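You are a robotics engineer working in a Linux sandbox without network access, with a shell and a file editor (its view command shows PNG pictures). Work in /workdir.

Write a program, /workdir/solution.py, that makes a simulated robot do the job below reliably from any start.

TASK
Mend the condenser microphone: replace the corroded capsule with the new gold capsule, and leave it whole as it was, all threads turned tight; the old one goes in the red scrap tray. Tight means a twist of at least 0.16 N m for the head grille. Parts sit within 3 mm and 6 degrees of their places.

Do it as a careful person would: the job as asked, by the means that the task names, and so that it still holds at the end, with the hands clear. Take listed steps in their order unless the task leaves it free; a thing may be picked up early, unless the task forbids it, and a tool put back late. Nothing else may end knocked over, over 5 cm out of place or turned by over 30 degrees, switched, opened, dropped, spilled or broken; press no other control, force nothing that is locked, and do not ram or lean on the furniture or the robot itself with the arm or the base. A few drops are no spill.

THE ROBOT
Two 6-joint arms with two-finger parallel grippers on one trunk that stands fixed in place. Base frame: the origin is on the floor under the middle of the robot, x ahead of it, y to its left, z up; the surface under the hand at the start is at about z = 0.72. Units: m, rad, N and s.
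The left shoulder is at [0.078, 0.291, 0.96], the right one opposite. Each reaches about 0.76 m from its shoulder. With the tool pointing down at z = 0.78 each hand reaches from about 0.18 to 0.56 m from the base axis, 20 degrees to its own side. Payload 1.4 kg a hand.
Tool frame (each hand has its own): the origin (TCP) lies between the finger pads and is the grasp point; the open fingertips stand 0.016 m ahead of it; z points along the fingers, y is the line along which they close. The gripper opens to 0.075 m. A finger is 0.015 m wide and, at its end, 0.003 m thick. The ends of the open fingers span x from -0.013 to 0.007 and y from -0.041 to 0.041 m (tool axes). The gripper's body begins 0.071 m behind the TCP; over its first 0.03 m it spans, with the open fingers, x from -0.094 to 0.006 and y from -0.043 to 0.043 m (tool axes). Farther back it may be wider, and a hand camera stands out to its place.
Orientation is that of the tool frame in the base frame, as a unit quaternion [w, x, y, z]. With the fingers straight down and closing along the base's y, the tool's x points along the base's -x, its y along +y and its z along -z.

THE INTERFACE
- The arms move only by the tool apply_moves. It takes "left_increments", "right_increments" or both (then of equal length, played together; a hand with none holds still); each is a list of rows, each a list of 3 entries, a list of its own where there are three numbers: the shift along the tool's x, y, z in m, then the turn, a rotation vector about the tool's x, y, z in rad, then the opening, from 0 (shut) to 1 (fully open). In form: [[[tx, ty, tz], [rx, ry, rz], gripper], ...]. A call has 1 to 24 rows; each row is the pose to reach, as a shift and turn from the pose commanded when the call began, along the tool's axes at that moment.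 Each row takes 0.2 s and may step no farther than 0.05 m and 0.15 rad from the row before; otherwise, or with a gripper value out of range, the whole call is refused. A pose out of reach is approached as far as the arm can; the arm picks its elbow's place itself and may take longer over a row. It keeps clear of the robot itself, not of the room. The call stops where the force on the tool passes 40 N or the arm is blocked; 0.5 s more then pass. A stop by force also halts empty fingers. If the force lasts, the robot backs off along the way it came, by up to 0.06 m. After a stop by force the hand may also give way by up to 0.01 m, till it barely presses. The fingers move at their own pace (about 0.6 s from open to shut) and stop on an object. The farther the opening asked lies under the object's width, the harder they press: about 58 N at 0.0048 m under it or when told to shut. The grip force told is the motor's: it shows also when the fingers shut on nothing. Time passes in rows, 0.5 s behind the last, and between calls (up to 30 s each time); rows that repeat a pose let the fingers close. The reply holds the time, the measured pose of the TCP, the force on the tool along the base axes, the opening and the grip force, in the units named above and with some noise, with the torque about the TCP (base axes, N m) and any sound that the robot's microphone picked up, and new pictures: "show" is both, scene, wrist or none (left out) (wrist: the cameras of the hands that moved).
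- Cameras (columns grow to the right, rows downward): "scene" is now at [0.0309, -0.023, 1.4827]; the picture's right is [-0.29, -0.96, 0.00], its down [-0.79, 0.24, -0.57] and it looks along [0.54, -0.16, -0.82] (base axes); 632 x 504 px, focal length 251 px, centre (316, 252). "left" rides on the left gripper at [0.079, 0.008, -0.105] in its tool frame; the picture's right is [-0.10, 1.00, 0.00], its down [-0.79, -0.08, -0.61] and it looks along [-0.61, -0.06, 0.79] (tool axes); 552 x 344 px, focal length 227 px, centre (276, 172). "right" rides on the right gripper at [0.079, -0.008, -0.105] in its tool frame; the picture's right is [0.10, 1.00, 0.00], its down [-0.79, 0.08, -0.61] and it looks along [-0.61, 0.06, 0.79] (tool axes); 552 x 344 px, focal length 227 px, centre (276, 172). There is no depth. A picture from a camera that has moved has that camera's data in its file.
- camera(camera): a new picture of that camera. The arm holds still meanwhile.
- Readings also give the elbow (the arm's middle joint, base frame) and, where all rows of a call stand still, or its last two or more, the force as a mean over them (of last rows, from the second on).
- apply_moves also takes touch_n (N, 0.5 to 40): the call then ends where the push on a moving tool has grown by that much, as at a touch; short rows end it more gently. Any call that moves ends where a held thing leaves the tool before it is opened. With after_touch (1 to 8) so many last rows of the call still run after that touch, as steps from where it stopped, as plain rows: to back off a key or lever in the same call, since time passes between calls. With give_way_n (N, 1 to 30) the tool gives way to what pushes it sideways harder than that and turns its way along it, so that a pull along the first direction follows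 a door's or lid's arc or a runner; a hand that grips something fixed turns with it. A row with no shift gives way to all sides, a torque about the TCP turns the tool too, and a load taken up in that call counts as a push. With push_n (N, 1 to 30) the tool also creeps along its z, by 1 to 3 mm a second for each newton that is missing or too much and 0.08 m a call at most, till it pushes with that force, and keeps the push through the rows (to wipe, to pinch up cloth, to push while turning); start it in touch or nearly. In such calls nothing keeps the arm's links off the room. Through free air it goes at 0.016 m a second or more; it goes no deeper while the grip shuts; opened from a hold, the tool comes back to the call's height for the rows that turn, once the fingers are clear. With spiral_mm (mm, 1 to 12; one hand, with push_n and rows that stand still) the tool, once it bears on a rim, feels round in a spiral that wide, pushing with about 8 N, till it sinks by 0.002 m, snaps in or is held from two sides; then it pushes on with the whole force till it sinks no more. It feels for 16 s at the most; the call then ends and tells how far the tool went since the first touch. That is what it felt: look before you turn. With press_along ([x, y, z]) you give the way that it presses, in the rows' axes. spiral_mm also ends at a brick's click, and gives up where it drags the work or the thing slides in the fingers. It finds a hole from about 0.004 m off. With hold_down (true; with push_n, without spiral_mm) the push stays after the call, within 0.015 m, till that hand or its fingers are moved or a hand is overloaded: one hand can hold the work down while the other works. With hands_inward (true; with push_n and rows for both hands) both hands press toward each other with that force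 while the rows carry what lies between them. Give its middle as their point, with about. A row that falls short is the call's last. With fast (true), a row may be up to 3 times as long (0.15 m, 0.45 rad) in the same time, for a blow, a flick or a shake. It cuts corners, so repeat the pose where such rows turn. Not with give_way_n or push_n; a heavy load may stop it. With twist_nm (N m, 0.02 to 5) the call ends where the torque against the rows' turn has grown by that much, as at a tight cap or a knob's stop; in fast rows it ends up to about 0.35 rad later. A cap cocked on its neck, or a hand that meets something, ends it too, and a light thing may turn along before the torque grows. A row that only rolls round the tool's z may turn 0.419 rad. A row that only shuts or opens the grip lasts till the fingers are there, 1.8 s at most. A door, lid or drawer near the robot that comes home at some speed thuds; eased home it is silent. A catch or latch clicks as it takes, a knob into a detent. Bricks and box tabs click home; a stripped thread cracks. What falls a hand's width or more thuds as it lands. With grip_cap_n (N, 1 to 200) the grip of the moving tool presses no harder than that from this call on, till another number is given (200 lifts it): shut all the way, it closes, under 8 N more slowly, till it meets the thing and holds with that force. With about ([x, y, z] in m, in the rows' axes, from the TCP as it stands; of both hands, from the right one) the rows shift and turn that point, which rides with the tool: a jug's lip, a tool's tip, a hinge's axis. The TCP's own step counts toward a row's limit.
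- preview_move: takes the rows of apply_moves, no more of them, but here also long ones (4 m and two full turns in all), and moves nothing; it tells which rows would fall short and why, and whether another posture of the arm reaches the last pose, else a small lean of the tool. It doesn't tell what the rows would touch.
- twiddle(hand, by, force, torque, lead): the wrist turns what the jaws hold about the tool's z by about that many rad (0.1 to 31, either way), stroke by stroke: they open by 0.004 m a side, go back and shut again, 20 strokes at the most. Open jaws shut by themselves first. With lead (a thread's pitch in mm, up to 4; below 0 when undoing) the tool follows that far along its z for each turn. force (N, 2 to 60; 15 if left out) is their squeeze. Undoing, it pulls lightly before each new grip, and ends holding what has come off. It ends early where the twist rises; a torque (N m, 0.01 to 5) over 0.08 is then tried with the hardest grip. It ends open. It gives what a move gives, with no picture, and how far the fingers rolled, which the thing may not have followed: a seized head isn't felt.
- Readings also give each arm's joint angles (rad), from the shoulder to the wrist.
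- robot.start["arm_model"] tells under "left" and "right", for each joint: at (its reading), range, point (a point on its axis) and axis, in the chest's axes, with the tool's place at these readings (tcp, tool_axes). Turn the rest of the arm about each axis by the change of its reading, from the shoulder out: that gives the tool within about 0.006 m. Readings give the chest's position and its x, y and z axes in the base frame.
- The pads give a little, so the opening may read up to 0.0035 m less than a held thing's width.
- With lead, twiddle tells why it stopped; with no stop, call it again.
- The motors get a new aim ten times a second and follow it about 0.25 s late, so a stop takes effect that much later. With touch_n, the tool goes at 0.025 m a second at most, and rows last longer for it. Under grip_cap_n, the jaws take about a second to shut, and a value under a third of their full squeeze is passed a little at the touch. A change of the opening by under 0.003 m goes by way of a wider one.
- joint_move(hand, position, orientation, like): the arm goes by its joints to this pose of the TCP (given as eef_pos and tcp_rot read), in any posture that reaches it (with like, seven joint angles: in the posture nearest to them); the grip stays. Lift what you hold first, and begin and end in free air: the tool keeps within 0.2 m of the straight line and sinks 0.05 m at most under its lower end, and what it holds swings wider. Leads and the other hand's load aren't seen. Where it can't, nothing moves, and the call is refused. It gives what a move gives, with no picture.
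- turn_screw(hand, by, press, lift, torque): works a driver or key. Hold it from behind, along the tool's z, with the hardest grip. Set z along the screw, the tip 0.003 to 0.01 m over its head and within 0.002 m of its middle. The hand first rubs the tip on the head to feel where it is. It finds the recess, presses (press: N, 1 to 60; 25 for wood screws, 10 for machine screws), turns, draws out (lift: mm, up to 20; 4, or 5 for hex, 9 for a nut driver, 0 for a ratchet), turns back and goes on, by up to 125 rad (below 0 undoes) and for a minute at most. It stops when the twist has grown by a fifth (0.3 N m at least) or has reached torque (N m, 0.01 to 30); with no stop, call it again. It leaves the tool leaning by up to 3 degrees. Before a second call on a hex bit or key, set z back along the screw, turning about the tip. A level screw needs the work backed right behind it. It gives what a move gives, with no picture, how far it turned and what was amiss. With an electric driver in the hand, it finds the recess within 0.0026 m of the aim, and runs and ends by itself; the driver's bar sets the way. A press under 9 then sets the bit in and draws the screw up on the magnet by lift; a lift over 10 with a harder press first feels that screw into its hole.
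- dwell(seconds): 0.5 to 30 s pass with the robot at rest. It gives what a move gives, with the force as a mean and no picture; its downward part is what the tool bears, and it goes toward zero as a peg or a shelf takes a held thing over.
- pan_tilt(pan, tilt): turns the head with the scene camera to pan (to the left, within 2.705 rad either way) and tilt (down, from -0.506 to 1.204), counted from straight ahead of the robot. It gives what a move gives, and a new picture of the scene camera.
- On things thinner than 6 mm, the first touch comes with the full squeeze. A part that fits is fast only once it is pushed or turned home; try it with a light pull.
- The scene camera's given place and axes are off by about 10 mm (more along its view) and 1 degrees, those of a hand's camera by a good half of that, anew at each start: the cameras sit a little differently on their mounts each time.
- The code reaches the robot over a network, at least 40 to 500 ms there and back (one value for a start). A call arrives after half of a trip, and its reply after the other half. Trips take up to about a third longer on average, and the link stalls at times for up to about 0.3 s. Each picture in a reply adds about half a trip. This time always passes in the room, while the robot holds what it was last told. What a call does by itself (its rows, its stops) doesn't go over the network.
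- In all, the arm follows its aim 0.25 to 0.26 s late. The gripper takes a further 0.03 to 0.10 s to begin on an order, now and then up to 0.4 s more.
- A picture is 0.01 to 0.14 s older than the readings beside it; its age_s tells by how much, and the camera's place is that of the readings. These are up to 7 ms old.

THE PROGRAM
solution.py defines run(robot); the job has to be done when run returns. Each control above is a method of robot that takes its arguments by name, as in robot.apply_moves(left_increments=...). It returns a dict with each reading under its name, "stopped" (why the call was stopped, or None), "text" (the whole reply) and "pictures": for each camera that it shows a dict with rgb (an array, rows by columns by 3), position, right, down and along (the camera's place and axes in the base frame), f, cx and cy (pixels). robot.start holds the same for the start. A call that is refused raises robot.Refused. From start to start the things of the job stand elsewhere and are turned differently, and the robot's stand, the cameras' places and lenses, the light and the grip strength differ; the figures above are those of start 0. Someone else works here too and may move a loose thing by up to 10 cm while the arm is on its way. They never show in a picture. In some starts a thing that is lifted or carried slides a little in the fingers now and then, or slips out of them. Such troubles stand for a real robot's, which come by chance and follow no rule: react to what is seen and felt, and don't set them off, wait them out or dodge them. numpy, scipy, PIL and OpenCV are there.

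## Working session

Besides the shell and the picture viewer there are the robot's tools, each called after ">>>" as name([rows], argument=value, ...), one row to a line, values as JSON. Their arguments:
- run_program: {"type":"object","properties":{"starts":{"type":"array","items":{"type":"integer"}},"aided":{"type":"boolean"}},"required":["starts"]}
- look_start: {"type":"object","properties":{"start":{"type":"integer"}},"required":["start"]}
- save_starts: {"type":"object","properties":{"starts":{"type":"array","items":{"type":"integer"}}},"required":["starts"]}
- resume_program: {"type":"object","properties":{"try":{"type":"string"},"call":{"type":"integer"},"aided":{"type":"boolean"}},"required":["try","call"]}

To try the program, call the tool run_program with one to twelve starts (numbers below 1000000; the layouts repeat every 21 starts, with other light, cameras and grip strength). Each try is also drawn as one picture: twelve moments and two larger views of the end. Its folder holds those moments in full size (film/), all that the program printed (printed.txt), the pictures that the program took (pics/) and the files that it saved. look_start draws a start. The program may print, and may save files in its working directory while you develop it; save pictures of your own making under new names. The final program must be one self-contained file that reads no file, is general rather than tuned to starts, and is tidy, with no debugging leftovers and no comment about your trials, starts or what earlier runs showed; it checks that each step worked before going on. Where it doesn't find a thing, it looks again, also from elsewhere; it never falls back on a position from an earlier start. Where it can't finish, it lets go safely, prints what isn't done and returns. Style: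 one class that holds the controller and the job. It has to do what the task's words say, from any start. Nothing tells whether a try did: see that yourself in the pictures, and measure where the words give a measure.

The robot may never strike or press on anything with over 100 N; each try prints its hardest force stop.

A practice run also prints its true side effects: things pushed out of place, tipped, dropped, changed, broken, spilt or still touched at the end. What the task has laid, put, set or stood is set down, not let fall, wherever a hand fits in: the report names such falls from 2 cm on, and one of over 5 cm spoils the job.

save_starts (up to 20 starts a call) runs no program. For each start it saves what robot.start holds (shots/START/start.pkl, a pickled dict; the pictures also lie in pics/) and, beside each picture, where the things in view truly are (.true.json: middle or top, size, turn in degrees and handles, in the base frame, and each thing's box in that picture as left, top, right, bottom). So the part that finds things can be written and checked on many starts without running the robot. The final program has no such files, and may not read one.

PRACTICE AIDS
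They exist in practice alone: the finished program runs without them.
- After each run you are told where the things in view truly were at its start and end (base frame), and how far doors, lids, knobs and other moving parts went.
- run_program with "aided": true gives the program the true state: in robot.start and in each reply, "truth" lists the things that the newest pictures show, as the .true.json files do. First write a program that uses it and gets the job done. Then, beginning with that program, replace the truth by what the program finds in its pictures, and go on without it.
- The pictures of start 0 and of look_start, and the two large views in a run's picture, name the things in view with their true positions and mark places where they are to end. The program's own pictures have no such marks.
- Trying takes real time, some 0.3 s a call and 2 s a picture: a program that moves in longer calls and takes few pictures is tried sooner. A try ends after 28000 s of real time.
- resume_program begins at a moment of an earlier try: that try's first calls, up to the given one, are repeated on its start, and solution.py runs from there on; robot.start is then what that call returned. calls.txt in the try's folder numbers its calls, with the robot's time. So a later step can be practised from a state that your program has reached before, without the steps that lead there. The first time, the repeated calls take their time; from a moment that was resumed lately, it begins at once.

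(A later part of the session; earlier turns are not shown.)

```bash
cd /workdir; python3 -c "
import json,pickle
for s in range(40):
    seen={}
    for c in ['scene','left','right']:
        t=json.load(open(f'shots/{s}/pics/000_{c}.true.json'))
        for th in t['things']:
            if 'centre' in th: seen.setdefault(th['name'],th)
    o=f'{s:2d} '
    for n in ('microphone body','gold capsule','capsule holder','red scrap tray'):
        th=seen.get(n)
        o+= f'| {n[:4]} '+(f\"{th['centre'][0]:.3f} {th['centre'][1]:6.3f} {th['centre'][2]:.3f} y{th['yaw']:5.0f} t{th['tilt']:3d} \" if th else ' '*31)
    print(o)
"
```

```text
 0 | micr 0.328  0.123 0.777 y  -42 t  0 | gold 0.444  0.087 0.744 y  -42 t  0 | caps 0.439  0.299 0.729 y  -61 t  0 | red  0.437 -0.241 0.732 y -109 t  0 
 1 | micr 0.478  0.270 0.777 y  -90 t  0 | gold 0.591  0.366 0.744 y   40 t  0 | caps 0.511  0.374 0.729 y -103 t  0 | red  0.469 -0.102 0.732 y  -72 t  0 
 2 | micr 0.483  0.123 0.777 y -139 t  0 | gold 0.451  0.235 0.744 y   83 t  0 | caps 0.443  0.294 0.729 y -106 t  0 | red  0.396 -0.231 0.732 y -123 t  0 
 3 | micr 0.524  0.206 0.777 y -106 t  0 | gold 0.536  0.419 0.744 y  -11 t  0 | caps 0.563  0.351 0.729 y  -87 t  0 | red  0.536  0.058 0.732 y   14 t  0 
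 4 | micr 0.416  0.192 0.777 y  -97 t  0 | gold 0.588  0.145 0.744 y   66 t  0 | caps                                | red  0.518 -0.157 0.732 y  -74 t  0 
 5 | micr 0.500  0.049 0.777 y  -96 t  0 | gold 0.478 -0.055 0.744 y -145 t  0 | caps 0.488  0.232 0.729 y -102 t  0 | red  0.479 -0.298 0.732 y  -88 t  0 
 6 | micr 0.476  0.100 0.777 y  -58 t  0 | gold 0.655  0.246 0.744 y  177 t  0 | caps 0.563  0.270 0.729 y  -90 t  0 | red  0.546 -0.258 0.732 y  -89 t  0 
 7 | micr 0.432  0.167 0.777 y  -85 t  0 | gold 0.524  0.179 0.744 y  -30 t  0 | caps                                | red  0.450 -0.150 0.732 y  -64 t  0 
 8 | micr 0.465  0.126 0.777 y -133 t  0 | gold 0.445 -0.008 0.744 y    0 t  0 | caps 0.475  0.248 0.729 y  -88 t  0 | red  0.441 -0.258 0.732 y  -88 t  0 
 9 | micr 0.393  0.142 0.777 y  -80 t  0 | gold 0.466  0.052 0.744 y -150 t  0 | caps 0.482  0.288 0.729 y  -63 t  0 | red  0.446 -0.213 0.732 y -121 t  0 
10 | micr 0.541  0.224 0.777 y -118 t  0 | gold 0.503  0.437 0.744 y  -11 t  0 | caps 0.480  0.385 0.729 y  -85 t  0 | red  0.445 -0.143 0.732 y  -95 t  0 
11 | micr 0.519  0.148 0.777 y  -58 t  0 | gold 0.546  0.269 0.744 y   46 t  0 | caps 0.471  0.342 0.729 y  -98 t  0 | red  0.523 -0.172 0.732 y  -71 t  0 
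12 | micr 0.431  0.137 0.777 y -145 t  0 | gold 0.481  0.398 0.744 y  -38 t  0 | caps 0.439  0.317 0.729 y -116 t  0 | red  0.413 -0.152 0.732 y -128 t  0 
13 | micr 0.494  0.219 0.777 y  -44 t  0 | gold 0.401  0.371 0.744 y   33 t  0 | caps 0.483  0.355 0.729 y -107 t  0 | red  0.414  0.034 0.732 y   73 t  0 
14 | micr 0.323  0.179 0.777 y  -76 t  0 | gold 0.430  0.209 0.728 y  180 t 97 | caps 0.418  0.292 0.729 y  -96 t  0 | red  0.454 -0.015 0.732 y   58 t  0 
15 | micr 0.542  0.181 0.777 y -103 t  0 | gold 0.567  0.092 0.744 y  -96 t  0 | caps 0.553  0.293 0.729 y  -91 t  0 | red  0.560 -0.256 0.732 y  -69 t  0 
16 | micr 0.512  0.148 0.777 y  -99 t  0 | gold 0.542  0.435 0.744 y  -80 t  0 | caps 0.453  0.388 0.729 y -102 t  0 | red  0.484 -0.108 0.732 y  -79 t  0 
17 | micr 0.499  0.104 0.777 y  -47 t  0 | gold 0.502  0.306 0.744 y  -51 t  0 | caps 0.550  0.331 0.729 y  -95 t  0 | red  0.505 -0.162 0.732 y  -99 t  0 
18 | micr 0.500  0.270 0.777 y  -61 t  0 | gold 0.518  0.128 0.744 y  -14 t  0 | caps 0.592  0.388 0.729 y  -98 t  0 | red                                 
19 | micr 0.516  0.084 0.777 y  -71 t  0 | gold 0.358  0.298 0.744 y   45 t  0 | caps 0.491  0.324 0.729 y  -61 t  0 | red  0.500 -0.158 0.732 y -111 t  0 
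20 | micr 0.370  0.159 0.777 y -144 t  0 | gold 0.472  0.432 0.744 y   83 t  0 | caps 0.468  0.320 0.729 y  -97 t  0 | red  0.496 -0.188 0.732 y -114 t  0 
21 | micr 0.328  0.123 0.777 y  -42 t  0 | gold 0.444  0.087 0.744 y  -42 t  0 | caps 0.439  0.299 0.729 y  -61 t  0 | red  0.437 -0.241 0.732 y -109 t  0 
22 | micr 0.478  0.270 0.777 y  -90 t  0 | gold 0.591  0.366 0.744 y   40 t  0 | caps 0.511  0.374 0.729 y -103 t  0 | red  0.469 -0.102 0.732 y  -72 t  0 
23 | micr 0.483  0.123 0.777 y -139 t  0 | gold 0.451  0.235 0.744 y   83 t  0 | caps 0.443  0.294 0.729 y -106 t  0 | red  0.396 -0.231 0.732 y -123 t  0 
24 | micr 0.524  0.206 0.777 y -106 t  0 | gold                                | caps 0.563  0.351 0.729 y  -87 t  0 | red  0.536  0.058 0.732 y   14 t  0 
25 | micr 0.416  0.192 0.777 y  -97 t  0 | gold 0.588  0.145 0.744 y   66 t  0 | caps                                | red  0.518 -0.158 0.732 y  -74 t  0 
26 | micr 0.500  0.049 0.777 y  -96 t  0 | gold 0.478 -0.055 0.744 y -145 t  0 | caps 0.488  0.232 0.729 y -102 t  0 | red  0.479 -0.298 0.732 y  -88 t  0 
27 | micr 0.476  0.100 0.777 y  -58 t  0 | gold 0.655  0.246 0.744 y  177 t  0 | caps 0.563  0.270 0.729 y  -90 t  0 | red  0.546 -0.258 0.732 y  -89 t  0 
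28 | micr 0.432  0.168 0.777 y  -85 t  0 | gold 0.524  0.179 0.744 y  -30 t  0 | caps 0.521  0.320 0.729 y -117 t  0 | red  0.450 -0.150 0.732 y  -64 t  0 
29 | micr 0.465  0.126 0.777 y -133 t  0 | gold 0.445 -0.008 0.744 y    0 t  0 | caps 0.475  0.248 0.729 y  -88 t  0 | red  0.441 -0.258 0.732 y  -88 t  0 
30 | micr 0.393  0.142 0.777 y  -80 t  0 | gold 0.466  0.052 0.744 y -150 t  0 | caps 0.482  0.288 0.729 y  -63 t  0 | red  0.446 -0.213 0.732 y -121 t  0 
31 | micr 0.541  0.224 0.777 y -118 t  0 | gold 0.503  0.437 0.744 y  -11 t  0 | caps 0.480  0.384 0.729 y  -85 t  0 | red  0.445 -0.143 0.732 y  -95 t  0 
32 | micr 0.519  0.148 0.777 y  -58 t  0 | gold 0.546  0.269 0.744 y   46 t  0 | caps 0.471  0.342 0.729 y  -98 t  0 | red  0.523 -0.172 0.732 y  -71 t  0 
33 | micr 0.431  0.137 0.777 y -145 t  0 | gold 0.481  0.398 0.744 y  -38 t  0 | caps 0.439  0.317 0.729 y -116 t  0 | red  0.413 -0.152 0.732 y -128 t  0 
34 | micr 0.494  0.219 0.777 y  -44 t  0 | gold 0.401  0.371 0.744 y   33 t  0 | caps 0.483  0.355 0.729 y -107 t  0 | red  0.414  0.034 0.732 y   73 t  0 
35 | micr 0.323  0.179 0.777 y  -76 t  0 | gold 0.430  0.209 0.728 y  180 t 97 | caps 0.418  0.292 0.729 y  -96 t  0 | red  0.454 -0.015 0.732 y   58 t  0 
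36 | micr 0.542  0.181 0.777 y -103 t  0 | gold 0.567  0.092 0.744 y  -96 t  0 | caps                                | red  0.560 -0.256 0.732 y  -69 t  0 
37 | micr 0.512  0.148 0.777 y  -99 t  0 | gold 0.542  0.435 0.744 y  -80 t  0 | caps 0.453  0.388 0.729 y -102 t  0 | red  0.484 -0.108 0.732 y  -79 t  0 
38 | micr 0.499  0.104 0.777 y  -47 t  0 | gold 0.502  0.306 0.744 y  -51 t  0 | caps 0.550  0.331 0.729 y  -95 t  0 | red  0.505 -0.162 0.732 y  -99 t  0 
39 | micr 0.501  0.270 0.777 y  -61 t  0 | gold 0.518  0.128 0.744 y  -14 t  0 | caps                                | red                                 
```

```bash
cd /workdir; mkdir -p dev; cat > dev/base.py <<'EOF'
import pickle, time
import numpy as np, cv2
from scipy.spatial.transform import Rotation as Rot

def qmat(q): return Rot.from_quat([q[1], q[2], q[3], q[0]]).as_matrix()
def unit(v): v=np.asarray(v,float); return v/np.linalg.norm(v)
def tool(yaw=0.0, pitch=0.0, roll=0.0):
    """yaw: heading of -x tool about base z; pitch: fingers lean forward from straight down."""
    return (Rot.from_euler('z',yaw)*Rot.from_euler('y',-pitch)).as_matrix()@np.diag([-1.,1,-1])@Rot.from_euler('z',roll).as_matrix()

class Rig:
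    def __init__(s, robot):
        s.robot=robot; s.r=robot.start; s.log=[('start',{},robot.start)]
        s.cmd={h:s.pose(h) for h in ('left','right')}
        s.grip={h:min(1.0,s.r[h+'_width']/0.075) for h in ('left','right')}
    def pose(s,h): return np.array(s.r[h+'_eef_pos']), qmat(s.r[h+'_tcp_rot'])
    def call(s,name,**k):
        r=getattr(s.robot,name)(**k)
        s.log.append((name,k,r))
        if 'left_eef_pos' in r: s.r=r
        return r
    def rep(s,h,tag=''):
        p,R=s.pose(h); pc,Rc=s.cmd[h]
        print(f"[{len(s.log)-1}] t={s.r['time']:.1f} {tag} {h} p={p.round(4)} err={((p-pc)*1000).round(1)} rot={np.degrees(Rot.from_matrix(R@Rc.T).as_rotvec()).round(2)} F={s.r[h+'_contact_force']} T={s.r[h+'_torque']} w={s.r[h+'_width']} g={s.r[h+'_gripper_force']} stop={s.r['stopped']}")
    def go(s,h,p,R=None,g=None,step=0.04,rstep=0.13,hold=0,**k):
        p0,R0=s.cmd[h]; p=np.array(p,float)
        if R is None: R=R0
        if g is not None: s.grip[h]=g
        d=p-p0; w=Rot.from_matrix(R0.T@R).as_rotvec()
        n=max(1,int(np.ceil(max(np.linalg.norm(d)/step,np.linalg.norm(w)/rstep))))
        way=[(p0+d*i/n,R0@Rot.from_rotvec(w*i/n).as_matrix()) for i in range(1,n+1)]
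        way+=[way[-1]]*hold
        show=k.pop('show',None)
        while way:
            part,way=way[:24],way[24:]
            pc,Rc=s.cmd[h]
            rows=[[(Rc.T@(a-pc)).tolist(),Rot.from_matrix(Rc.T@B).as_rotvec().tolist(),s.grip[h]] for a,B in part]
            kk=dict(k)
            if show and not way: kk['show']=show
            r=s.call('apply_moves',**{h+'_increments':rows},**kk)
            s.cmd[h]=part[-1]
            if r['stopped']:
                print('STOP',r['text']); s.cmd[h]=s.pose(h); break
        s.rep(h,'go')
        return r
    def truth(s,name):
        for _,_,r in reversed(s.log):
            for t in r.get('truth',[]) or []:
                if t['name']==name and 'centre' in t: return t
    def save(s): pickle.dump(s.log,open('log.pkl','wb'))
    def view(s,h,target,dist,az,el):
        """Put the hand camera dist from target, looking along azimuth az, el below the level."""
        along=np.array([np.cos(az)*np.cos(el),np.sin(az)*np.cos(el),-np.sin(el)])
        R=tool(az,np.pi/2-el-np.radians(37.7))
        sg=1 if h=='left' else -1
        p=np.array(target)-along*dist-R@np.array([0.079,0.008*sg,-0.105])
        return p,R
EOF
cat > dev/e1.py <<'EOF'
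def run(robot):
    s=Rig(robot)
    try:
        print(robot.start['truth'])
        mic=np.array(s.truth('microphone body')['centre']); cap=np.array(s.truth('gold capsule')['centre']); hol=np.array(s.truth('capsule holder')['centre'])
        s.go('right',[0.25,-0.35,1.0],tool(0,0))
        s.go('left',[0.25,0.45,1.0],tool(0,0),show='both')
        r=s.call('pan_tilt',pan=0.1,tilt=0.85); print(r['text'])
        # card
        s.go('right',[0.40,0.0,1.0],tool(0,0.3))
        s.go('right',[0.55,0.05,0.88],tool(0,0.35),hold=2,show='wrist')
        s.go('right',[0.60,0.10,0.82],tool(0,0.5),hold=2,show='wrist')
        s.go('right',[0.60,0.0,0.82],tool(0,0.5),hold=2,show='wrist')
        s.go('right',[0.60,0.10,0.79],tool(0,0.3),hold=2,show='wrist')
        s.go('right',[0.60,0.0,0.79],tool(0,0.3),hold=2,show='wrist')
        s.go('right',[0.45,-0.05,0.95],tool(0,0.3),hold=2,show='wrist')
        s.go('right',cap+[0,0,0.12],tool(0.3,0),hold=2,show='wrist')
        s.go('right',cap+[0,0,0.06],tool(0.8,0),hold=2,show='wrist')
        s.go('right',cap+[0,0,0.03],tool(0.8,0),hold=2,show='wrist')
        s.go('right',cap+[0,0,0.2],tool(0.8,0),hold=2,show='wrist')
        s.go('right',[0.25,-0.35,1.0],tool(0,0))
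        s.go('left',hol+[0,0,0.2],tool(0,0),hold=2,show='wrist')
        s.go('left',hol+[0,0,0.05],tool(0,0),hold=2,show='wrist')
        s.go('left',hol+[0,0,0.22],tool(0,0),hold=2)
        s.go('left',mic+[0,0,0.17],tool(-0.4,0),hold=2,show='both')
        s.go('left',mic+[0,0,0.13],tool(-0.4,0),hold=2,show='both')
        print(s.r['text']); print(s.r['truth'])
    finally:
        s.save()
EOF
cat dev/base.py dev/e1.py > solution.py
```

```text
(no output)
```

>>> run_program(starts=[5], aided=true)

```text
start 5: the program ran to its end; ended at 39 s after 20 calls; force stops 0; side effects: none; picture: runs/003_start5/film.png
truly, at the start (base frame, m): microphone body middle [0.5, 0.049, 0.777], turned -96.0 degrees; gold capsule middle [0.478, -0.055, 0.744], turned -145.0 degrees; head grille middle [0.5, 0.049, 0.852], turned -96.0 degrees; red scrap tray top [0.479, -0.298, 0.724], turned -88.0 degrees; capsule holder middle [0.488, 0.232, 0.729], turned -102.0 degrees; red scrap tray middle [0.479, -0.298, 0.732], turned -88.0 degrees; yellow jack plug middle [0.608, 0.289, 0.727], turned 180.0 degrees
truly, at the end (base frame, m): microphone body middle [0.5, 0.049, 0.777], turned -96.0 degrees; gold capsule middle [0.478, -0.055, 0.744], turned -145.0 degrees; head grille middle [0.5, 0.049, 0.852], turned -96.0 degrees; red scrap tray top [0.479, -0.298, 0.724], turned -88.0 degrees; capsule holder middle [0.488, 0.232, 0.729], turned -102.0 degrees; yellow jack plug middle [0.608, 0.289, 0.727], turned 180.0 degrees; yellow jack plug middle [0.643, 0.289, 0.727], turned 180.0 degrees; green jack plug middle [0.675, 0.289, 0.727], turned 180.0 degrees; green jack plug middle [0.71, 0.289, 0.727], turned 180.0 degrees; yellow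 session lead middle [0.625, 0.425, 0.723]; red jack plug middle [0.742, 0.289, 0.727], turned 180.0 degrees; green session lead middle [0.692, 0.424, 0.723]; red jack plug middle [0.777, 0.289, 0.727], turned 180.0 degrees; microphone leaflet middle [0.723, -0.012, 0.853], turned -86.0 degrees; red scrap tray middle [0.479, -0.298, 0.732], turned -88.0 degrees; white jack plug middle [0.809, 0.289, 0.727], turned 180.0 degrees
position: [-0.0, -0.0003, 0.9601]
chest axes: [[1.0, 0.0, 0.0], [0.0, 1.0, 0.0], [0.0, 0.0, 1.0]]
head pan, tilt: [0.101, 0.85]
[{'name': 'microphone body', 'centre': [0.5, 0.049, 0.777], 'size': [0.092, 0.092, 0.113], 'yaw': -96.0, 'tilt': 0, 'foot_top_z': [0.72, 0.833]}, {'name': 'gold capsule', 'centre': [0.478, -0.055, 0.744], 'size': [0.034, 0.02, 0.049], 'yaw': -145.0, 'tilt': 0, 'foot_top_z': [0.72, 0.769]}, {'name': 'head grille', 'centre': [0.5, 0.049, 0.852], 'size': [0.054, 0.054, 0.067], 'yaw': -96.0, 'tilt': 0, 'foot_top_z': [0.818, 0.885]}, {'name': 'red scrap tray', 'top': [0.479, -0.298, 0.724], 'size': [0.12, 0.1], 'yaw': -88.0}, {'name': 'capsule holder', 'centre': [0.488, 0.232, 0.729], 'size': [0.07, 0.06, 0.019], 'yaw': -102.0, 'tilt': 0, 'foot_top_z': [0.72, 0.739]}, {'name': 'yellow jack plug', 'centre': [0.608, 0.289, 0.727], 'size': [0.014, 0.014, 0.075], 'yaw': 180.0, 'tilt': 90, 'foot_top_z': [0.72, 0.734]}, {'name': 'yellow jack plug', 'centre': [0.643, 0.289, 0.727], 'size': [0.014, 0.014, 0.075], 'yaw': 180.0, 'tilt': 90, 'foot_top_z': [0.72, 0.734]}, {'name': 'green jack plug', 'centre': [0.675, 0.289, 0.727], 'size': [0.014, 0.014, 0.075], 'yaw': 180.0, 'tilt': 90, 'foot_top_z': [0.72, 0.734]}, {'name': 'green jack plug', 'centre': [0.71, 0.289, 0.727], 'size': [0.014, 0.014, 0.075], 'yaw': 180.0, 'tilt': 90, 'foot_top_z':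 [0.72, 0.734]}, {'name': 'yellow session lead', 'centre': [0.625, 0.425, 0.723], 'corners': [[0.643, 0.325, 0.727], [0.648, 0.503, 0.722], [0.609, 0.505, 0.722], [0.608, 0.325, 0.727]], 'top_z': 0.727}, {'name': 'red jack plug', 'centre': [0.742, 0.289, 0.727], 'size': [0.014, 0.014, 0.075], 'yaw': 180.0, 'tilt': 90, 'foot_top_z': [0.72, 0.734]}, {'name': 'green session lead', 'centre': [0.692, 0.424, 0.723], 'corners': [[0.675, 0.325, 0.727], [0.71, 0.325, 0.727], [0.712, 0.501, 0.722], [0.679, 0.509, 0.722]], 'top_z': 0.727}, {'name': 'red jack plug', 'centre': [0.777, 0.289, 0.727], 'size': [0.014, 0.014, 0.075], 'yaw': 180.0, 'tilt': 90, 'foot_top_z': [0.72, 0.734]}, {'name': 'microphone leaflet', 'centre': [0.723, -0.012, 0.853], 'size': [0.42, 0.193, 0.265], 'yaw': -86.0, 'tilt': 0, 'foot_top_z': [0.72, 0.985]}, {'name': 'red scrap tray', 'centre': [0.479, -0.298, 0.732], 'size': [0.13, 0.11, 0.025], 'yaw': -88.0, 'tilt': 0, 'foot_top_z': [0.72, 0.745]}, {'name': 'white jack plug', 'centre': [0.809, 0.289, 0.727], 'size': [0.014, 0.014, 0.075], 'yaw': 180.0, 'tilt': 90, 'foot_top_z': [0.72, 0.734]}]
```

```bash
cd /workdir; ls runs/003_start5 runs/003_start5/pics; cut -c1-260 runs/003_start5/printed.txt | grep -v "^\[{"; cat runs/003_start5/calls.txt | cut -c1-200
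```

```text
runs/003_start5:
calls.txt
film
film.png
log.pkl
pics
printed.txt
solution.py

runs/003_start5/pics:
000_left.json
000_left.png
000_right.json
000_right.png
000_scene.json
000_scene.png
002_left.json
002_left.png
002_scene.json
002_scene.png
003_scene.json
003_scene.png
005_right.json
005_right.png
006_right.json
006_right.png
008_right.json
008_right.png
009_right.json
009_right.png
010_right.json
010_right.png
012_right.json
012_right.png
013_right.json
013_right.png
014_right.json
014_right.png
016_right.json
016_right.png
017_right.json
017_right.png
019_left.json
019_left.png
021_left.json
021_left.png
023_left.json
023_left.png
023_scene.json
023_scene.png
024_left.json
024_left.png
024_scene.json
024_scene.png
[1] t=1.9 go right p=[ 0.2598 -0.3507  1.    ] err=[ 9.8 -0.7  0. ] rot=[-0.69 -0.92 -2.18] F=[3.1, -0.2, 1.9] T=[0.05, -0.04, -0.07] w=0.0749 g=0.0 stop=None
[2] t=4.3 go left p=[0.2482 0.4458 0.9997] err=[-1.8 -4.2 -0.3] rot=[-0.34  0.34  2.18] F=[-1.8, -1.5, -2.6] T=[-0.07, -0.01, 0.06] w=0.0749 g=0.0 stop=None
time: 5.9
left_eef_pos: [0.2478, 0.4478, 0.9999]
left_tcp_rot: [-0.003, -0.006, 1.0, -0.003]
left_contact_force: [-3.2, -1.6, -2.5]
left_torque: [0.0, 0.01, 0.08]
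left_width: 0.0749
left_gripper_force: 0.1
left_joint angles: [-0.571, 0.021, 0.0, 1.726, 1.403, 1.569, -0.557]
left_elbow: [0.0811, 0.3141, 1.2241]
right_eef_pos: [0.2587, -0.3522, 0.9999]
right_tcp_rot: [0.006, 0.007, 1.0, -0.006]
right_contact_force: [3.5, -0.1, 1.7]
right_torque: [-0.01, -0.06, -0.03]
right_width: 0.0749
right_gripper_force: 0.0
right_joint angles: [-0.208, -0.101, 0.0, 1.84, 1.388, 1.58, -0.194]
right_elbow: [0.0541, -0.299, 1.2229]
chest position: [-0.0, -0.0003, 0.9601]
chest axes: [[1.0, 0.0, 0.0], [0.0, 1.0, 0.0], [0.0, 0.0, 1.0]]
head pan, tilt: [0.101, 0.85]
[4] t=8.8 go right p=[0.4065 0.007  1.0045] err=[6.5 7.  4.5] rot=[ 2.57 -1.    1.43] F=[-4.2, -3.9, -3.7] T=[0.01, 0.05, 0.04] w=0.0749 g=0.1 stop=None
[5] t=10.0 go right p=[0.4389 0.02   0.9612] err=[-111.1  -30.    81.2] rot=[ 0.64  3.14 -0.35] F=[-0.7, -0.8, -1.5] T=[0.03, 0.09, -0.01] w=0.0749 g=0.0 stop=None
[6] t=11.4 go right p=[0.4644 0.0365 0.941 ] err=[-135.6  -63.5  121. ] rot=[ 1.42  7.08 -0.47] F=[-1.4, -2.6, 0.7] T=[0.06, 0.0, -0.01] w=0.0749 g=0.0 stop=None
[7] t=13.4 go right p=[ 0.4659 -0.0642  0.9264] err=[-134.1  -64.2  106.4] rot=[-1.25  7.44 -1.15] F=[5.3, 3.5, 1.9] T=[-0.09, 0.02, -0.07] w=0.0749 g=0.1 stop=None
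[8] t=14.9 go right p=[0.4732 0.0076 0.9113] err=[-126.8  -92.4  121.3] rot=[0.09 1.67 0.94] F=[-2.7, -0.9, 0.5] T=[0.0, -0.12, 0.04] w=0.0749 g=0.0 stop=None
[9] t=16.9 go right p=[ 0.4514 -0.0993  0.8908] err=[-148.6  -99.3  100.8] rot=[-2.29  6.75 -0.93] F=[-1.8, -0.7, -2.7] T=[-0.06, 0.02, -0.03] w=0.0749 g=0.0 stop=None
[10] t=19.4 go right p=[ 0.3266 -0.1426  1.0706] err=[-123.4  -92.6  120.6] rot=[-0.3   3.75  0.42] F=[-0.6, -1.2, -2.5] T=[0.0, -0.05, 0.06] w=0.0749 g=0.0 stop=None
[11] t=21.5 go right p=[ 0.344  -0.147   0.9999] err=[-134.   -92.   135.9] rot=[-0.31  2.04 -0.51] F=[0.5, 0.6, 1.7] T=[-0.07, 0.02, -0.04] w=0.0749 g=0.2 stop=None
[12] t=23.6 go right p=[ 0.3437 -0.1505  0.9354] err=[-134.3  -95.5  131.4] rot=[-0.44  2.8  -1.28] F=[2.1, 1.4, 1.9] T=[-0.09, 0.06, -0.04] w=0.0749 g=0.1 stop=None
[13] t=25.1 go right p=[ 0.3427 -0.1502  0.9117] err=[-135.3  -95.2  137.7] rot=[-0.02  2.11 -1.17] F=[0.6, -0.2, 1.6] T=[-0.09, -0.01, -0.04] w=0.0749 g=0.1 stop=None
[14] t=26.8 go right p=[ 0.3498 -0.1492  1.0013] err=[-128.2  -94.2   57.3] rot=[ 0.35  1.52 -0.66] F=[-4.0, -1.4, -2.0] T=[-0.03, -0.08, -0.06] w=0.0749 g=0.0 stop=None
[15] t=28.5 go right p=[ 0.271  -0.2556  1.0245] err=[21.  94.4 24.5] rot=[ 0.69  1.74 29.07] F=[3.0, 1.1, 1.7] T=[0.04, -0.05, 0.02] w=0.0749 g=0.0 stop=None
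[16] t=31.5 go left p=[0.5098 0.2291 0.9305] err=[21.8 -2.9  1.5] rot=[-1.38 -5.73 -0.8 ] F=[-8.3, 0.8, -3.6] T=[-0.05, -0.32, -0.05] w=0.0749 g=0.1 stop=None
[17] t=33.6 go left p=[0.4917 0.2321 0.7922] err=[ 3.7  0.1 13.2] rot=[-0.69 -0.69 -0.57] F=[0.2, 0.0, 1.5] T=[0.0, 0.04, -0.01] w=0.0749 g=0.1 stop=None
[18] t=35.5 go left p=[0.5089 0.2302 0.9224] err=[ 20.9  -1.8 -26.6] rot=[-1.26 -4.59 -0.69] F=[-4.5, 0.6, -3.1] T=[-0.06, -0.37, -0.06] w=0.0749 g=0.0 stop=None
[19] t=36.5 go left p=[0.5095 0.2198 0.9247] err=[  9.5 170.8 -22.3] rot=[-2.39 -4.81 21.18] F=[-1.0, -0.5, -2.0] T=[-0.04, -0.31, -0.07] w=0.0749 g=0.2 stop=None
[20] t=38.3 go left p=[0.4828 0.2235 0.8816] err=[-17.2 174.5 -25.4] rot=[ 0.03  1.88 21.08] F=[7.3, -0.3, -0.1] T=[-0.02, 0.05, -0.04] w=0.0749 g=0.1 stop=None
time: 38.3
left_eef_pos: [0.4828, 0.2235, 0.8816]
left_tcp_rot: [-0.016, 0.016, 1.0, -0.003]
left_contact_force: [7.3, -0.3, -0.1]
left_mean force: [7.58, -0.85, 0.31]
left_torque: [-0.02, 0.05, -0.04]
left_width: 0.0749
left_gripper_force: 0.1
left_joint angles: [0.162, 0.908, 0.0, 0.911, 1.353, 1.56, 0.131]
left_elbow: [0.285, 0.263, 1.1219]
right_eef_pos: [0.2693, -0.2565, 1.0239]
right_tcp_rot: [-0.019, -0.25, 0.968, 0.006]
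right_contact_force: [2.5, 2.0, 1.7]
right_mean force: [2.09, 1.09, 1.63]
right_torque: [0.0, -0.08, -0.01]
right_width: 0.0749
right_gripper_force: 0.1
right_joint angles: [0.248, -0.016, 0.0, 1.674, 1.52, 1.559, -0.258]
right_elbow: [0.075, -0.296, 1.224]
left joints allow a turn about the tool's z of: [2.269, -1.92]
chest position: [-0.0, -0.0003, 0.9601]
chest axes: [[1.0, 0.0, 0.0], [0.0, 1.0, 0.0], [0.0, 0.0, 1.0]]
head pan, tilt: [0.101, 0.85]
1 1.9 s apply_moves
2 4.3 s apply_moves
3 5.9 s pan_tilt
4 8.8 s apply_moves
5 10.0 s apply_moves
6 11.4 s apply_moves
7 13.4 s apply_moves
8 14.9 s apply_moves
9 16.9 s apply_moves
10 19.4 s apply_moves
11 21.5 s apply_moves
12 23.6 s apply_moves
13 25.1 s apply_moves
14 26.8 s apply_moves
15 28.5 s apply_moves
16 31.5 s apply_moves
17 33.6 s apply_moves
18 35.5 s apply_moves
19 36.5 s apply_moves
20 38.3 s apply_moves
```

View /workdir/runs/003_start5/film.png

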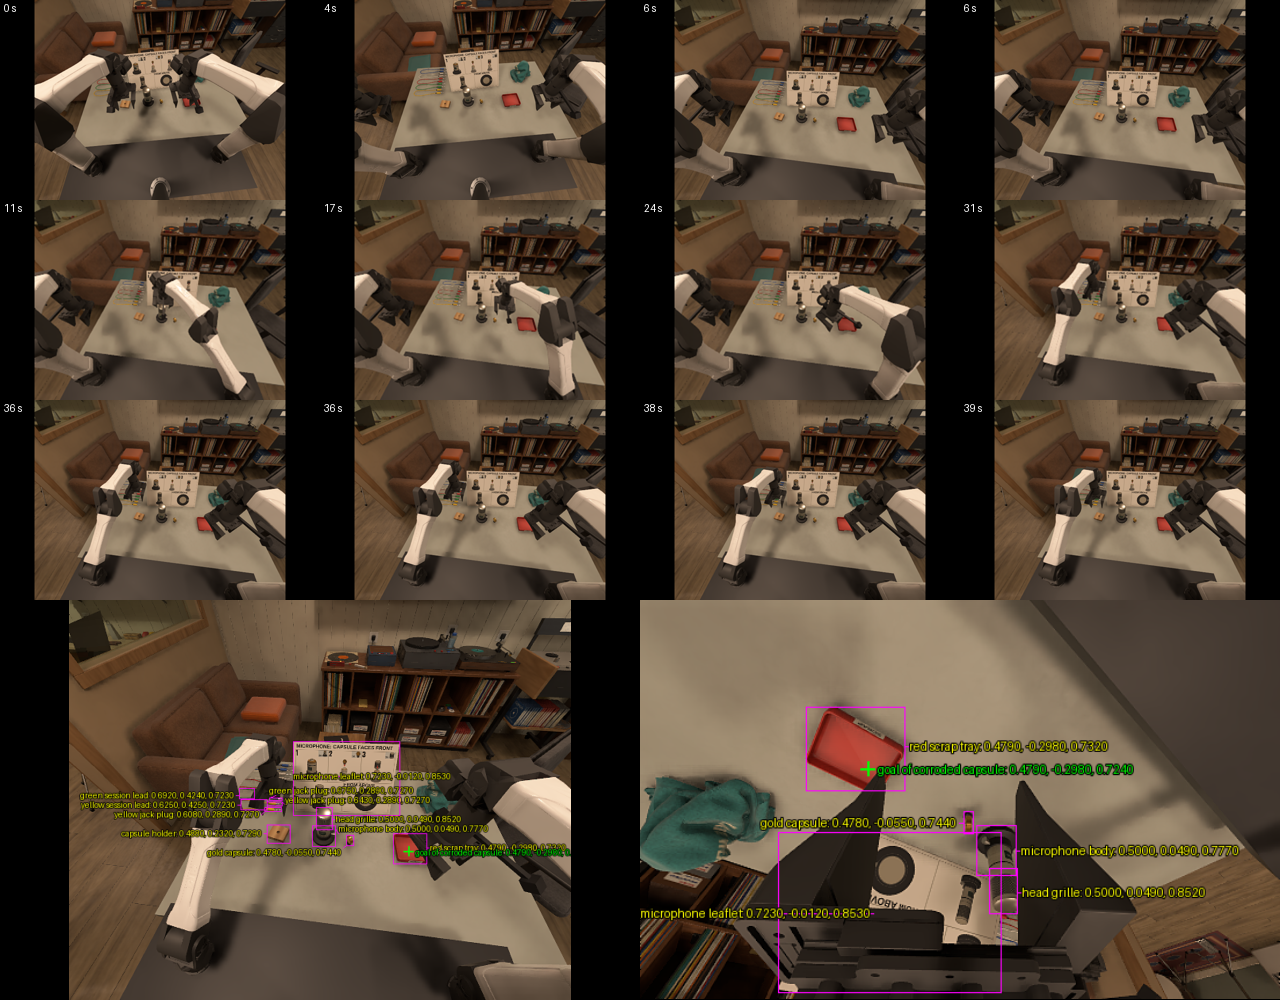

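```bash
cd /workdir; python3 -c "
import pickle
L=pickle.load(open('runs/003_start5/log.pkl','rb'))
for i in (4,5,15,16,17,18,19,20,21,22,23):
    n,k,r=L[i] if i<len(L) else (0,0,None)
    if r is None: break
    print(i,[x for x in r.keys() if not x.startswith(('left_','right_'))]); print('\n'.join(l for l in r['text'].split('\n') if not l.startswith(('chest','head','time')) and not any(w in l for w in ('_width','_gripper','_elbow','_torque','_force','_rot'))));print()
"; cat runs/003_start5/pics/005_right.json
```

```text
4 ['stopped', 'text', 'time', "right joints allow a turn about the tool's z of", 'chest position', 'chest axes', 'head pan, tilt', 'truth', 'pictures']
left_eef_pos: [0.248, 0.448, 1.0]
left_joint angles: [-0.571, 0.021, 0.0, 1.726, 1.403, 1.569, -0.557]
right_eef_pos: [0.4065, 0.007, 1.0045]
right_joint angles: [0.726, 0.721, 0.0, 0.73, 1.417, 1.74, 0.686]
right joints allow a turn about the tool's z of: [1.222, -0.349]

5 ['stopped', 'text', 'time', 'right hand out of reach, approached as far as the arm can', "right joints allow a turn about the tool's z of", 'chest position', 'chest axes', 'head pan, tilt', 'truth', 'pictures']
left_eef_pos: [0.2481, 0.448, 1.0001]
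left_joint angles: [-0.571, 0.021, 0.0, 1.724, 1.403, 1.569, -0.557]
right_eef_pos: [0.4389, 0.02, 0.9612]
right_joint angles: [0.707, 1.009, 0.0, 0.377, 1.524, 1.754, 0.691]
right hand out of reach, approached as far as the arm can: row 2 (row 2: joint 4 at its end (1 is at the shoulder); short by 0.021 m and 0.0 rad)
right joints allow a turn about the tool's z of: [1.396, 0.0]

15 ['stopped', 'text', 'time', 'right hand out of reach, approached as far as the arm can', "right joints allow a turn about the tool's z of", 'chest position', 'chest axes', 'head pan, tilt', 'truth', 'pictures']
left_eef_pos: [0.2492, 0.4485, 1.0009]
left_joint angles: [-0.571, 0.023, 0.0, 1.719, 1.401, 1.569, -0.559]
right_eef_pos: [0.271, -0.2556, 1.0245]
right_joint angles: [0.248, -0.014, 0.0, 1.667, 1.52, 1.559, -0.258]
right hand out of reach, approached as far as the arm can: row 4 (row 4: joint 4 at its end (1 is at the shoulder); short by 0.01 m and 0.017 rad)
right joints allow a turn about the tool's z of: [1.222, -0.698]

16 ['stopped', 'text', 'time', "left joints allow a turn about the tool's z of", 'chest position', 'chest axes', 'head pan, tilt', 'truth', 'pictures']
left_eef_pos: [0.5098, 0.2291, 0.9305]
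left_mean force: [-6.76, 0.77, -2.71]
left_joint angles: [0.14, 0.901, 0.0, 0.712, 1.426, 1.56, 0.127]
right_eef_pos: [0.2698, -0.2563, 1.0242]
right_mean force: [2.79, 1.19, 1.69]
right_joint angles: [0.248, -0.016, 0.0, 1.67, 1.52, 1.559, -0.258]
left joints allow a turn about the tool's z of: [2.269, -1.92]

17 ['stopped', 'text', 'time', "left joints allow a turn about the tool's z of", 'chest position', 'chest axes', 'head pan, tilt', 'truth', 'pictures']
left_eef_pos: [0.4917, 0.2321, 0.7922]
left_mean force: [-0.23, -0.05, 0.92]
left_joint angles: [0.14, 0.965, 0.0, 1.157, 1.005, 1.56, 0.129]
right_eef_pos: [0.2696, -0.2564, 1.0241]
right_mean force: [2.65, 0.74, 1.58]
right_joint angles: [0.248, -0.016, 0.0, 1.672, 1.52, 1.559, -0.258]
left joints allow a turn about the tool's z of: [2.269, -1.92]

18 ['stopped', 'text', 'time', 'left hand out of reach, approached as far as the arm can', "left joints allow a turn about the tool's z of", 'chest position', 'chest axes', 'head pan, tilt', 'truth', 'pictures']
left_eef_pos: [0.5089, 0.2302, 0.9224]
left_joint angles: [0.138, 0.918, 0.0, 0.712, 1.428, 1.56, 0.127]
left hand out of reach, approached as far as the arm can: row 5 (row 5: joint 4 at its end (1 is at the shoulder); short by 0.013 m and 0.0 rad)
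right_eef_pos: [0.2695, -0.2564, 1.024]
right_joint angles: [0.248, -0.016, 0.0, 1.672, 1.52, 1.559, -0.258]
left joints allow a turn about the tool's z of: [2.269, -1.92]

19 ['stopped', 'text', 'time', 'left hand out of reach, approached as far as the arm can', "left joints allow a turn about the tool's z of", 'chest position', 'chest axes', 'head pan, tilt', 'truth', 'pictures']
left_eef_pos: [0.5095, 0.2198, 0.9247]
left_joint angles: [0.161, 0.92, 0.0, 0.698, 1.429, 1.56, 0.131]
left hand out of reach, approached as far as the arm can: row 1 (row 1: joint 4 at its end (1 is at the shoulder); short by 0.026 m and 0.052 rad)
right_eef_pos: [0.2694, -0.2565, 1.024]
right_joint angles: [0.248, -0.016, 0.0, 1.672, 1.52, 1.559, -0.258]
left joints allow a turn about the tool's z of: [2.269, -1.92]

20 ['stopped', 'text', 'time', "left joints allow a turn about the tool's z of", 'chest position', 'chest axes', 'head pan, tilt', 'truth', 'pictures']
left_eef_pos: [0.4828, 0.2235, 0.8816]
left_mean force: [7.58, -0.85, 0.31]
left_joint angles: [0.162, 0.908, 0.0, 0.911, 1.353, 1.56, 0.131]
right_eef_pos: [0.2693, -0.2565, 1.0239]
right_mean force: [2.09, 1.09, 1.63]
right_joint angles: [0.248, -0.016, 0.0, 1.674, 1.52, 1.559, -0.258]
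left joints allow a turn about the tool's z of: [2.269, -1.92]

{"position": [0.3325, 0.0118, 1.0384], "right": [-0.0867, 0.9961, -0.018], "down": [0.5751, 0.0648, 0.8154], "along": [0.8135, 0.0603, -0.5786], "f": 226.7, "cx": 276.0, "cy": 172.0, "age_s": 0.11}
```

```bash
cd /workdir; cat > dev/kin.py <<'EOF'
import numpy as np, pickle
from scipy.spatial.transform import Rotation as Rot
IDX=[0,1,3,4,5,6]
def rodr(a,t):
    K=np.array([[0,-a[2],a[1]],[a[2],0,-a[0]],[-a[1],a[0],0]]); return np.eye(3)+np.sin(t)*K+(1-np.cos(t))*K@K
class Arm:
    def __init__(s,start,h):
        m=start['arm_model'][h]; c=np.array(start['chest position']); A=np.array(start['chest axes']).T
        s.at=np.array(m['at'])[IDX]; s.rng=np.array(m['range'])[IDX]
        s.pt=np.array(m['point'])[IDX]@A.T+c; ax=np.array(m['axis'])[IDX]@A.T; s.ax=ax/np.linalg.norm(ax,axis=1)[:,None]
        s.tcp=A@np.array(m['tcp'])+c; U,_,V=np.linalg.svd(A@np.array(m['tool_axes']).T); s.R=U@V
    def fk(s,q,jac=False):
        R=np.eye(3); t=np.zeros(3); P=[];Ax=[]
        for i in range(6):
            P.append(R@s.pt[i]+t); Ax.append(R@s.ax[i])
            Ri=rodr(s.ax[i],q[i]-s.at[i]); t=R@(s.pt[i]-Ri@s.pt[i])+t; R=R@Ri
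        p=R@s.tcp+t
        if jac:
            P=np.array(P);Ax=np.array(Ax)
            return p,R@s.R,np.vstack([np.cross(Ax,p-P).T,Ax.T]),P
        return p,R@s.R
    def ik(s,p,R,q0=None,lim=True,margin=0.0):
        q=(s.at if q0 is None else np.array(q0)).copy()
        for _ in range(60):
            a,B,J,_=s.fk(q,True)
            e=np.r_[p-a,Rot.from_matrix(R@B.T).as_rotvec()]
            if np.abs(e).max()<1e-5: break
            W=np.array([1,1,1,.2,.2,.2]);Jw=J*W[:,None]
            dq=np.linalg.solve(Jw.T@Jw+1e-5*np.eye(6),Jw.T@(e*W))
            q=q+dq*min(1,0.4/np.abs(dq).max())
            if lim: q=np.clip(q,s.rng[:,0]+margin,s.rng[:,1]-margin)
        return q,np.linalg.norm(e[:3])+0.2*np.linalg.norm(e[3:])
EOF
cat > dev/reach.py <<'EOF'
import sys; sys.path.insert(0,'dev')
from kin import *; from base import tool,qmat
st=pickle.load(open('shots/0/start.pkl','rb'))
A=Arm(st,'left')
L=pickle.load(open('runs/003_start5/log.pkl','rb'))
for h in ('left','right'):
  B=Arm(L[0][2],h)
  for n,k,r in L[::3]:
    p,R=B.fk(np.array(r[h+'_joint angles'])[IDX]); print(h,((p-r[h+'_eef_pos'])*1000).round(1),np.degrees(Rot.from_matrix(R@qmat(r[h+'_tcp_rot']).T).as_rotvec()).round(2))
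print('max radius from shoulder axis, tool down')
for z in (0.74,0.78,0.82,0.85,0.87,0.89,0.91,0.93,0.95,0.98):
    o=f'z={z}: '
    for yaw in (0,0.5,1.0,1.5,2.0):
        q=None;best=0
        for r in np.arange(0.25,0.8,0.005):
            q,e=A.ik(np.array([0.06+r,0.3,z]),tool(yaw),q)
            if e<1e-4: best=r;qb=q
            elif best: break
        o+=f' yaw{yaw}: {best:.3f} (el {qb[2]:.2f} w {qb[3]:.2f})'
    print(o)
mics=[(0.328,0.123),(0.478,0.27),(.483,.123),(.524,.206),(.416,.192),(.5,.049),(.476,.1),(.432,.167),(.465,.126),(.393,.142),(.541,.224),(.519,.148),(.431,.137),(.494,.219),(.323,.179),(.542,.181),(.512,.148),(.499,.104),(.5,.27),(.516,.084),(.37,.159)]
print([ (round(np.hypot(x-.06,y-.3),3),round(np.hypot(x-.06,y+.3),3)) for x,y in mics])
EOF
python3 dev/reach.py | sed 's/np.float64//g'
```

```text
left [ 0.1 -0.3 -0.2] [ 0.01  0.04 -0.03]
left [ 0.1 -0.3  0.2] [-0.    0.02  0.09]
left [ 0.1 -0.3  0.3] [ 0.06 -0.08  0.09]
left [0.2 0.2 0.1] [ 0.15 -0.11 -0.03]
left [ 0.2  0.1 -0.2] [ 0.04  0.01 -0.03]
left [0.5 0.3 0.2] [ 0.1  -0.09 -0.03]
left [ 0.2 -0.5  0.3] [ 0.02 -0.07  0.01]
right [-0.2 -0.3 -0.1] [-0.08  0.17 -0.02]
right [-0.1 -0.4  0.2] [ 0.   -0.03 -0.02]
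right [-0.1 -0.2 -0.3] [ 0.04 -0.04 -0.  ]
right [-0.7 -0.2 -0.2] [-0.06  0.19  0.06]
right [-0.  -0.7  0.5] [ 0.05 -0.09 -0.14]
right [-0.1 -0.9  0.3] [-0.02  0.07 -0.11]
right [ 0.3 -0.4  0.2] [ 0.02 -0.09 -0.  ]
max radius from shoulder axis, tool down
z=0.74:  yaw0: 0.490 (el 0.41 w 1.28) yaw0.5: 0.495 (el 0.41 w 1.28) yaw1.0: 0.510 (el 0.36 w 1.31) yaw1.5: 0.530 (el 0.36 w 1.31) yaw2.0: 0.550 (el 0.44 w 1.27)
z=0.78:  yaw0: 0.485 (el 0.48 w 1.32) yaw0.5: 0.490 (el 0.48 w 1.33) yaw1.0: 0.505 (el 0.44 w 1.34) yaw1.5: 0.525 (el 0.45 w 1.34) yaw2.0: 0.545 (el 0.50 w 1.31)
z=0.82:  yaw0: 0.480 (el 0.44 w 1.43) yaw0.5: 0.485 (el 0.43 w 1.43) yaw1.0: 0.500 (el 0.38 w 1.45) yaw1.5: 0.520 (el 0.39 w 1.45) yaw2.0: 0.540 (el 0.46 w 1.42)
z=0.85:  yaw0: 0.470 (el 0.53 w 1.44) yaw0.5: 0.475 (el 0.53 w 1.44) yaw1.0: 0.490 (el 0.50 w 1.46) yaw1.5: 0.510 (el 0.50 w 1.45) yaw2.0: 0.535 (el 0.38 w 1.52)
z=0.87:  yaw0: 0.465 (el 0.51 w 1.49) yaw0.5: 0.470 (el 0.51 w 1.49) yaw1.0: 0.485 (el 0.48 w 1.51) yaw1.5: 0.505 (el 0.48 w 1.51) yaw2.0: 0.525 (el 0.53 w 1.48)
z=0.89:  yaw0: 0.455 (el 0.59 w 1.49) yaw0.5: 0.460 (el 0.59 w 1.49) yaw1.0: 0.475 (el 0.57 w 1.51) yaw1.5: 0.495 (el 0.57 w 1.50) yaw2.0: 0.515 (el 0.60 w 1.49)
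z=0.91:  yaw0: 0.445 (el 0.64 w 1.51) yaw0.5: 0.450 (el 0.64 w 1.51) yaw1.0: 0.465 (el 0.62 w 1.52) yaw1.5: 0.485 (el 0.62 w 1.52) yaw2.0: 0.505 (el 0.65 w 1.51)
z=0.93:  yaw0: 0.430 (el 0.74 w 1.51) yaw0.5: 0.435 (el 0.74 w 1.51) yaw1.0: 0.450 (el 0.72 w 1.52) yaw1.5: 0.470 (el 0.72 w 1.52) yaw2.0: 0.490 (el 0.75 w 1.51)
z=0.95:  yaw0: 0.415 (el 0.81 w 1.52) yaw0.5: 0.420 (el 0.81 w 1.52) yaw1.0: 0.435 (el 0.79 w 1.53) yaw1.5: 0.455 (el 0.79 w 1.53) yaw2.0: 0.475 (el 0.81 w 1.52)
z=0.98:  yaw0: 0.380 (el 0.99 w 1.52) yaw0.5: 0.385 (el 0.99 w 1.52) yaw1.0: 0.400 (el 0.98 w 1.53) yaw1.5: 0.420 (el 0.98 w 1.53) yaw2.0: 0.440 (el 0.99 w 1.52)
[((0.321), (0.501)), ((0.419), (0.707)), ((0.459), (0.598)), ((0.473), (0.687)), ((0.372), (0.607)), ((0.507), (0.562)), ((0.462), (0.577)), ((0.395), (0.597)), ((0.441), (0.588)), ((0.369), (0.553)), ((0.487), (0.711)), ((0.484), (0.641)), ((0.405), (0.573)), ((0.441), (0.677)), ((0.289), (0.546)), ((0.496), (0.681)), ((0.477), (0.636)), ((0.481), (0.597)), ((0.441), (0.72)), ((0.505), (0.596)), ((0.341), (0.554))]
```

```bash
cd /workdir; cat > dev/base2.py <<'EOF'
class Rig2(Rig):
    def __init__(s,robot):
        super().__init__(robot)
        s.arm={h:Arm(robot.start,h) for h in ('left','right')}
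        s.qc={h:s.q(h) for h in ('left','right')}
        s.cmd={h:s.arm[h].fk(s.qc[h]) for h in ('left','right')}
        s.qlog=[]
    def q(s,h): return np.array(s.r[h+'_joint angles'])[IDX]
    def way(s,h,qs,g=None,**k):
        if g is not None: s.grip[h]=g
        A=s.arm[h]; show=k.pop('show',None); qs=list(qs)
        while qs:
            part,qs=qs[:24],qs[24:]
            pc,Rc=s.cmd[h]; P=[A.fk(q) for q in part]
            rows=[[(Rc.T@(a-pc)).tolist(),Rot.from_matrix(Rc.T@B).as_rotvec().tolist(),s.grip[h]] for a,B in P]
            kk=dict(k)
            if show and not qs: kk['show']=show
            r=s.call('apply_moves',**{h+'_increments':rows},**kk)
            s.cmd[h]=P[-1]; s.qc[h]=part[-1]
            s.qlog.append((len(s.log)-1,h,part[-1],s.q(h)))
            if r['stopped'] or any('out of reach' in x for x in r):
                print('STOP',r['stopped'],[(a,b) for a,b in r.items() if 'out of reach' in a]); s.qc[h]=s.q(h); s.cmd[h]=A.fk(s.qc[h]); break
        s.rep(h,'dq='+str(((s.q(h)-s.qc[h])*1000).round().astype(int)))
        return r
    def goq(s,h,q,step=0.04,rstep=0.12,hold=0,**k):
        A=s.arm[h]; q0=s.qc[h]; n=1
        while True:
            qs=[q0+(q-q0)*i/n for i in range(n+1)]; P=[A.fk(x) for x in qs]
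            if all(np.linalg.norm(a[0]-b[0])<step and Rot.from_matrix(a[1].T@b[1]).magnitude()<rstep for a,b in zip(P,P[1:])): break
            n+=1+n//5
        return s.way(h,qs[1:]+[q]*hold,**k)
    def goj(s,h,p,R,**k):
        q,e=s.arm[h].ik(np.array(p,float),R,s.qc[h],margin=0.01)
        if e>1e-3: print('UNREACH',h,p,e,q); return None
        return s.goq(h,q,**k)
    def gol(s,h,p,R=None,step=0.03,rstep=0.12,hold=0,**k):
        p0,R0=s.cmd[h]; p=np.array(p,float)
        if R is None: R=R0
        d=p-p0; w=Rot.from_matrix(R0.T@R).as_rotvec()
        n=max(1,int(np.ceil(max(np.linalg.norm(d)/step,np.linalg.norm(w)/rstep))))
        qs=[];q=s.qc[h]
        for i in range(1,n+1):
            q,e=s.arm[h].ik(p0+d*i/n,R0@Rot.from_rotvec(w*i/n).as_matrix(),q,margin=0.005)
            if e>1e-3: print('UNREACH',h,p,e,q); return None
            qs.append(q)
        return s.way(h,qs+[q]*hold,**k)
    def save(s): pickle.dump(s.log,open('log.pkl','wb')); pickle.dump(s.qlog,open('qlog.pkl','wb'))
EOF
cat > dev/e2.py <<'EOF'
def run(robot):
    s=Rig2(robot)
    try:
        mic=np.array(s.truth('microphone body')['centre']); cap=np.array(s.truth('gold capsule')['centre']); hol=np.array(s.truth('capsule holder')['centre'])
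        s.goj('right',[0.25,-0.35,0.98],tool(0,0.2))
        s.goj('left',[0.25,0.45,0.98],tool(0,0.2))
        r=s.call('pan_tilt',pan=0.1,tilt=0.85)
        lf=np.array(s.truth('microphone leaflet')['centre']); print(s.truth('microphone leaflet'))
        s.goj('left',[0.45,0.25,1.0],tool(-0.3,0.9))
        s.goj('left',lf+[-0.17,0.05,0.17],tool(-0.2,0.9),hold=2,show='wrist')
        for dy in (0.12,0,-0.12):
            s.goj('left',lf+[-0.09,dy,0.13],tool(-0.15,1.05),hold=2,show='wrist')
        for dy in (-0.09,0.09):
            s.goj('left',lf+[-0.11,dy,0.04],tool(-0.15,1.05),hold=2,show='wrist')
        s.goj('left',[0.45,0.25,1.0],tool(-0.3,0.7))
        s.goj('left',hol+[0,0,0.15],tool(0,0),hold=2,show='wrist')
        s.goj('left',hol+[0,0,0.05],tool(0,0),hold=2,show='wrist')
        s.goj('left',hol+[0,0,0.18],tool(0,0.1),hold=2)
        s.goj('left',mic+[0,0,0.18],tool(-0.5,0),hold=2,show='both')
        s.goj('left',mic+[0.02,0,0.14],tool(-0.5,0),hold=2,show='both')
        s.goj('left',mic+[0,0,0.2],tool(-0.5,0),hold=2)
        s.goj('left',[0.25,0.45,0.98],tool(0,0.2))
        s.goj('right',[0.35,-0.1,0.9],tool(0.7,0.5))
        s.goj('right',cap+[-0.02,-0.02,0.07],tool(0.6,0.5),hold=2,show='wrist')
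        s.goj('right',cap+[0,0,0.03],tool(0.6,0.5),hold=2,show='wrist')
        s.goj('right',cap+[-0.03,-0.03,0.0],tool(0.6,0.9),hold=2,show='wrist')
        s.goj('right',cap+[0.02,0.015,0.04],tool(0.6,0.8),hold=2,show='wrist')
        s.goj('right',cap+[-0.1,-0.1,0.1],tool(0.8,0.9),hold=2,show='wrist')
        s.goj('right',mic+[-0.03,-0.09,0.08],tool(1.25,1.1),hold=2,show='wrist')
        s.goj('right',mic+[-0.02,-0.06,0.04],tool(1.25,1.1),hold=2,show='wrist')
    finally:
        s.save()
EOF
cat dev/kin.py dev/base.py dev/base2.py dev/e2.py > solution.py
```

```text
(no output)
```

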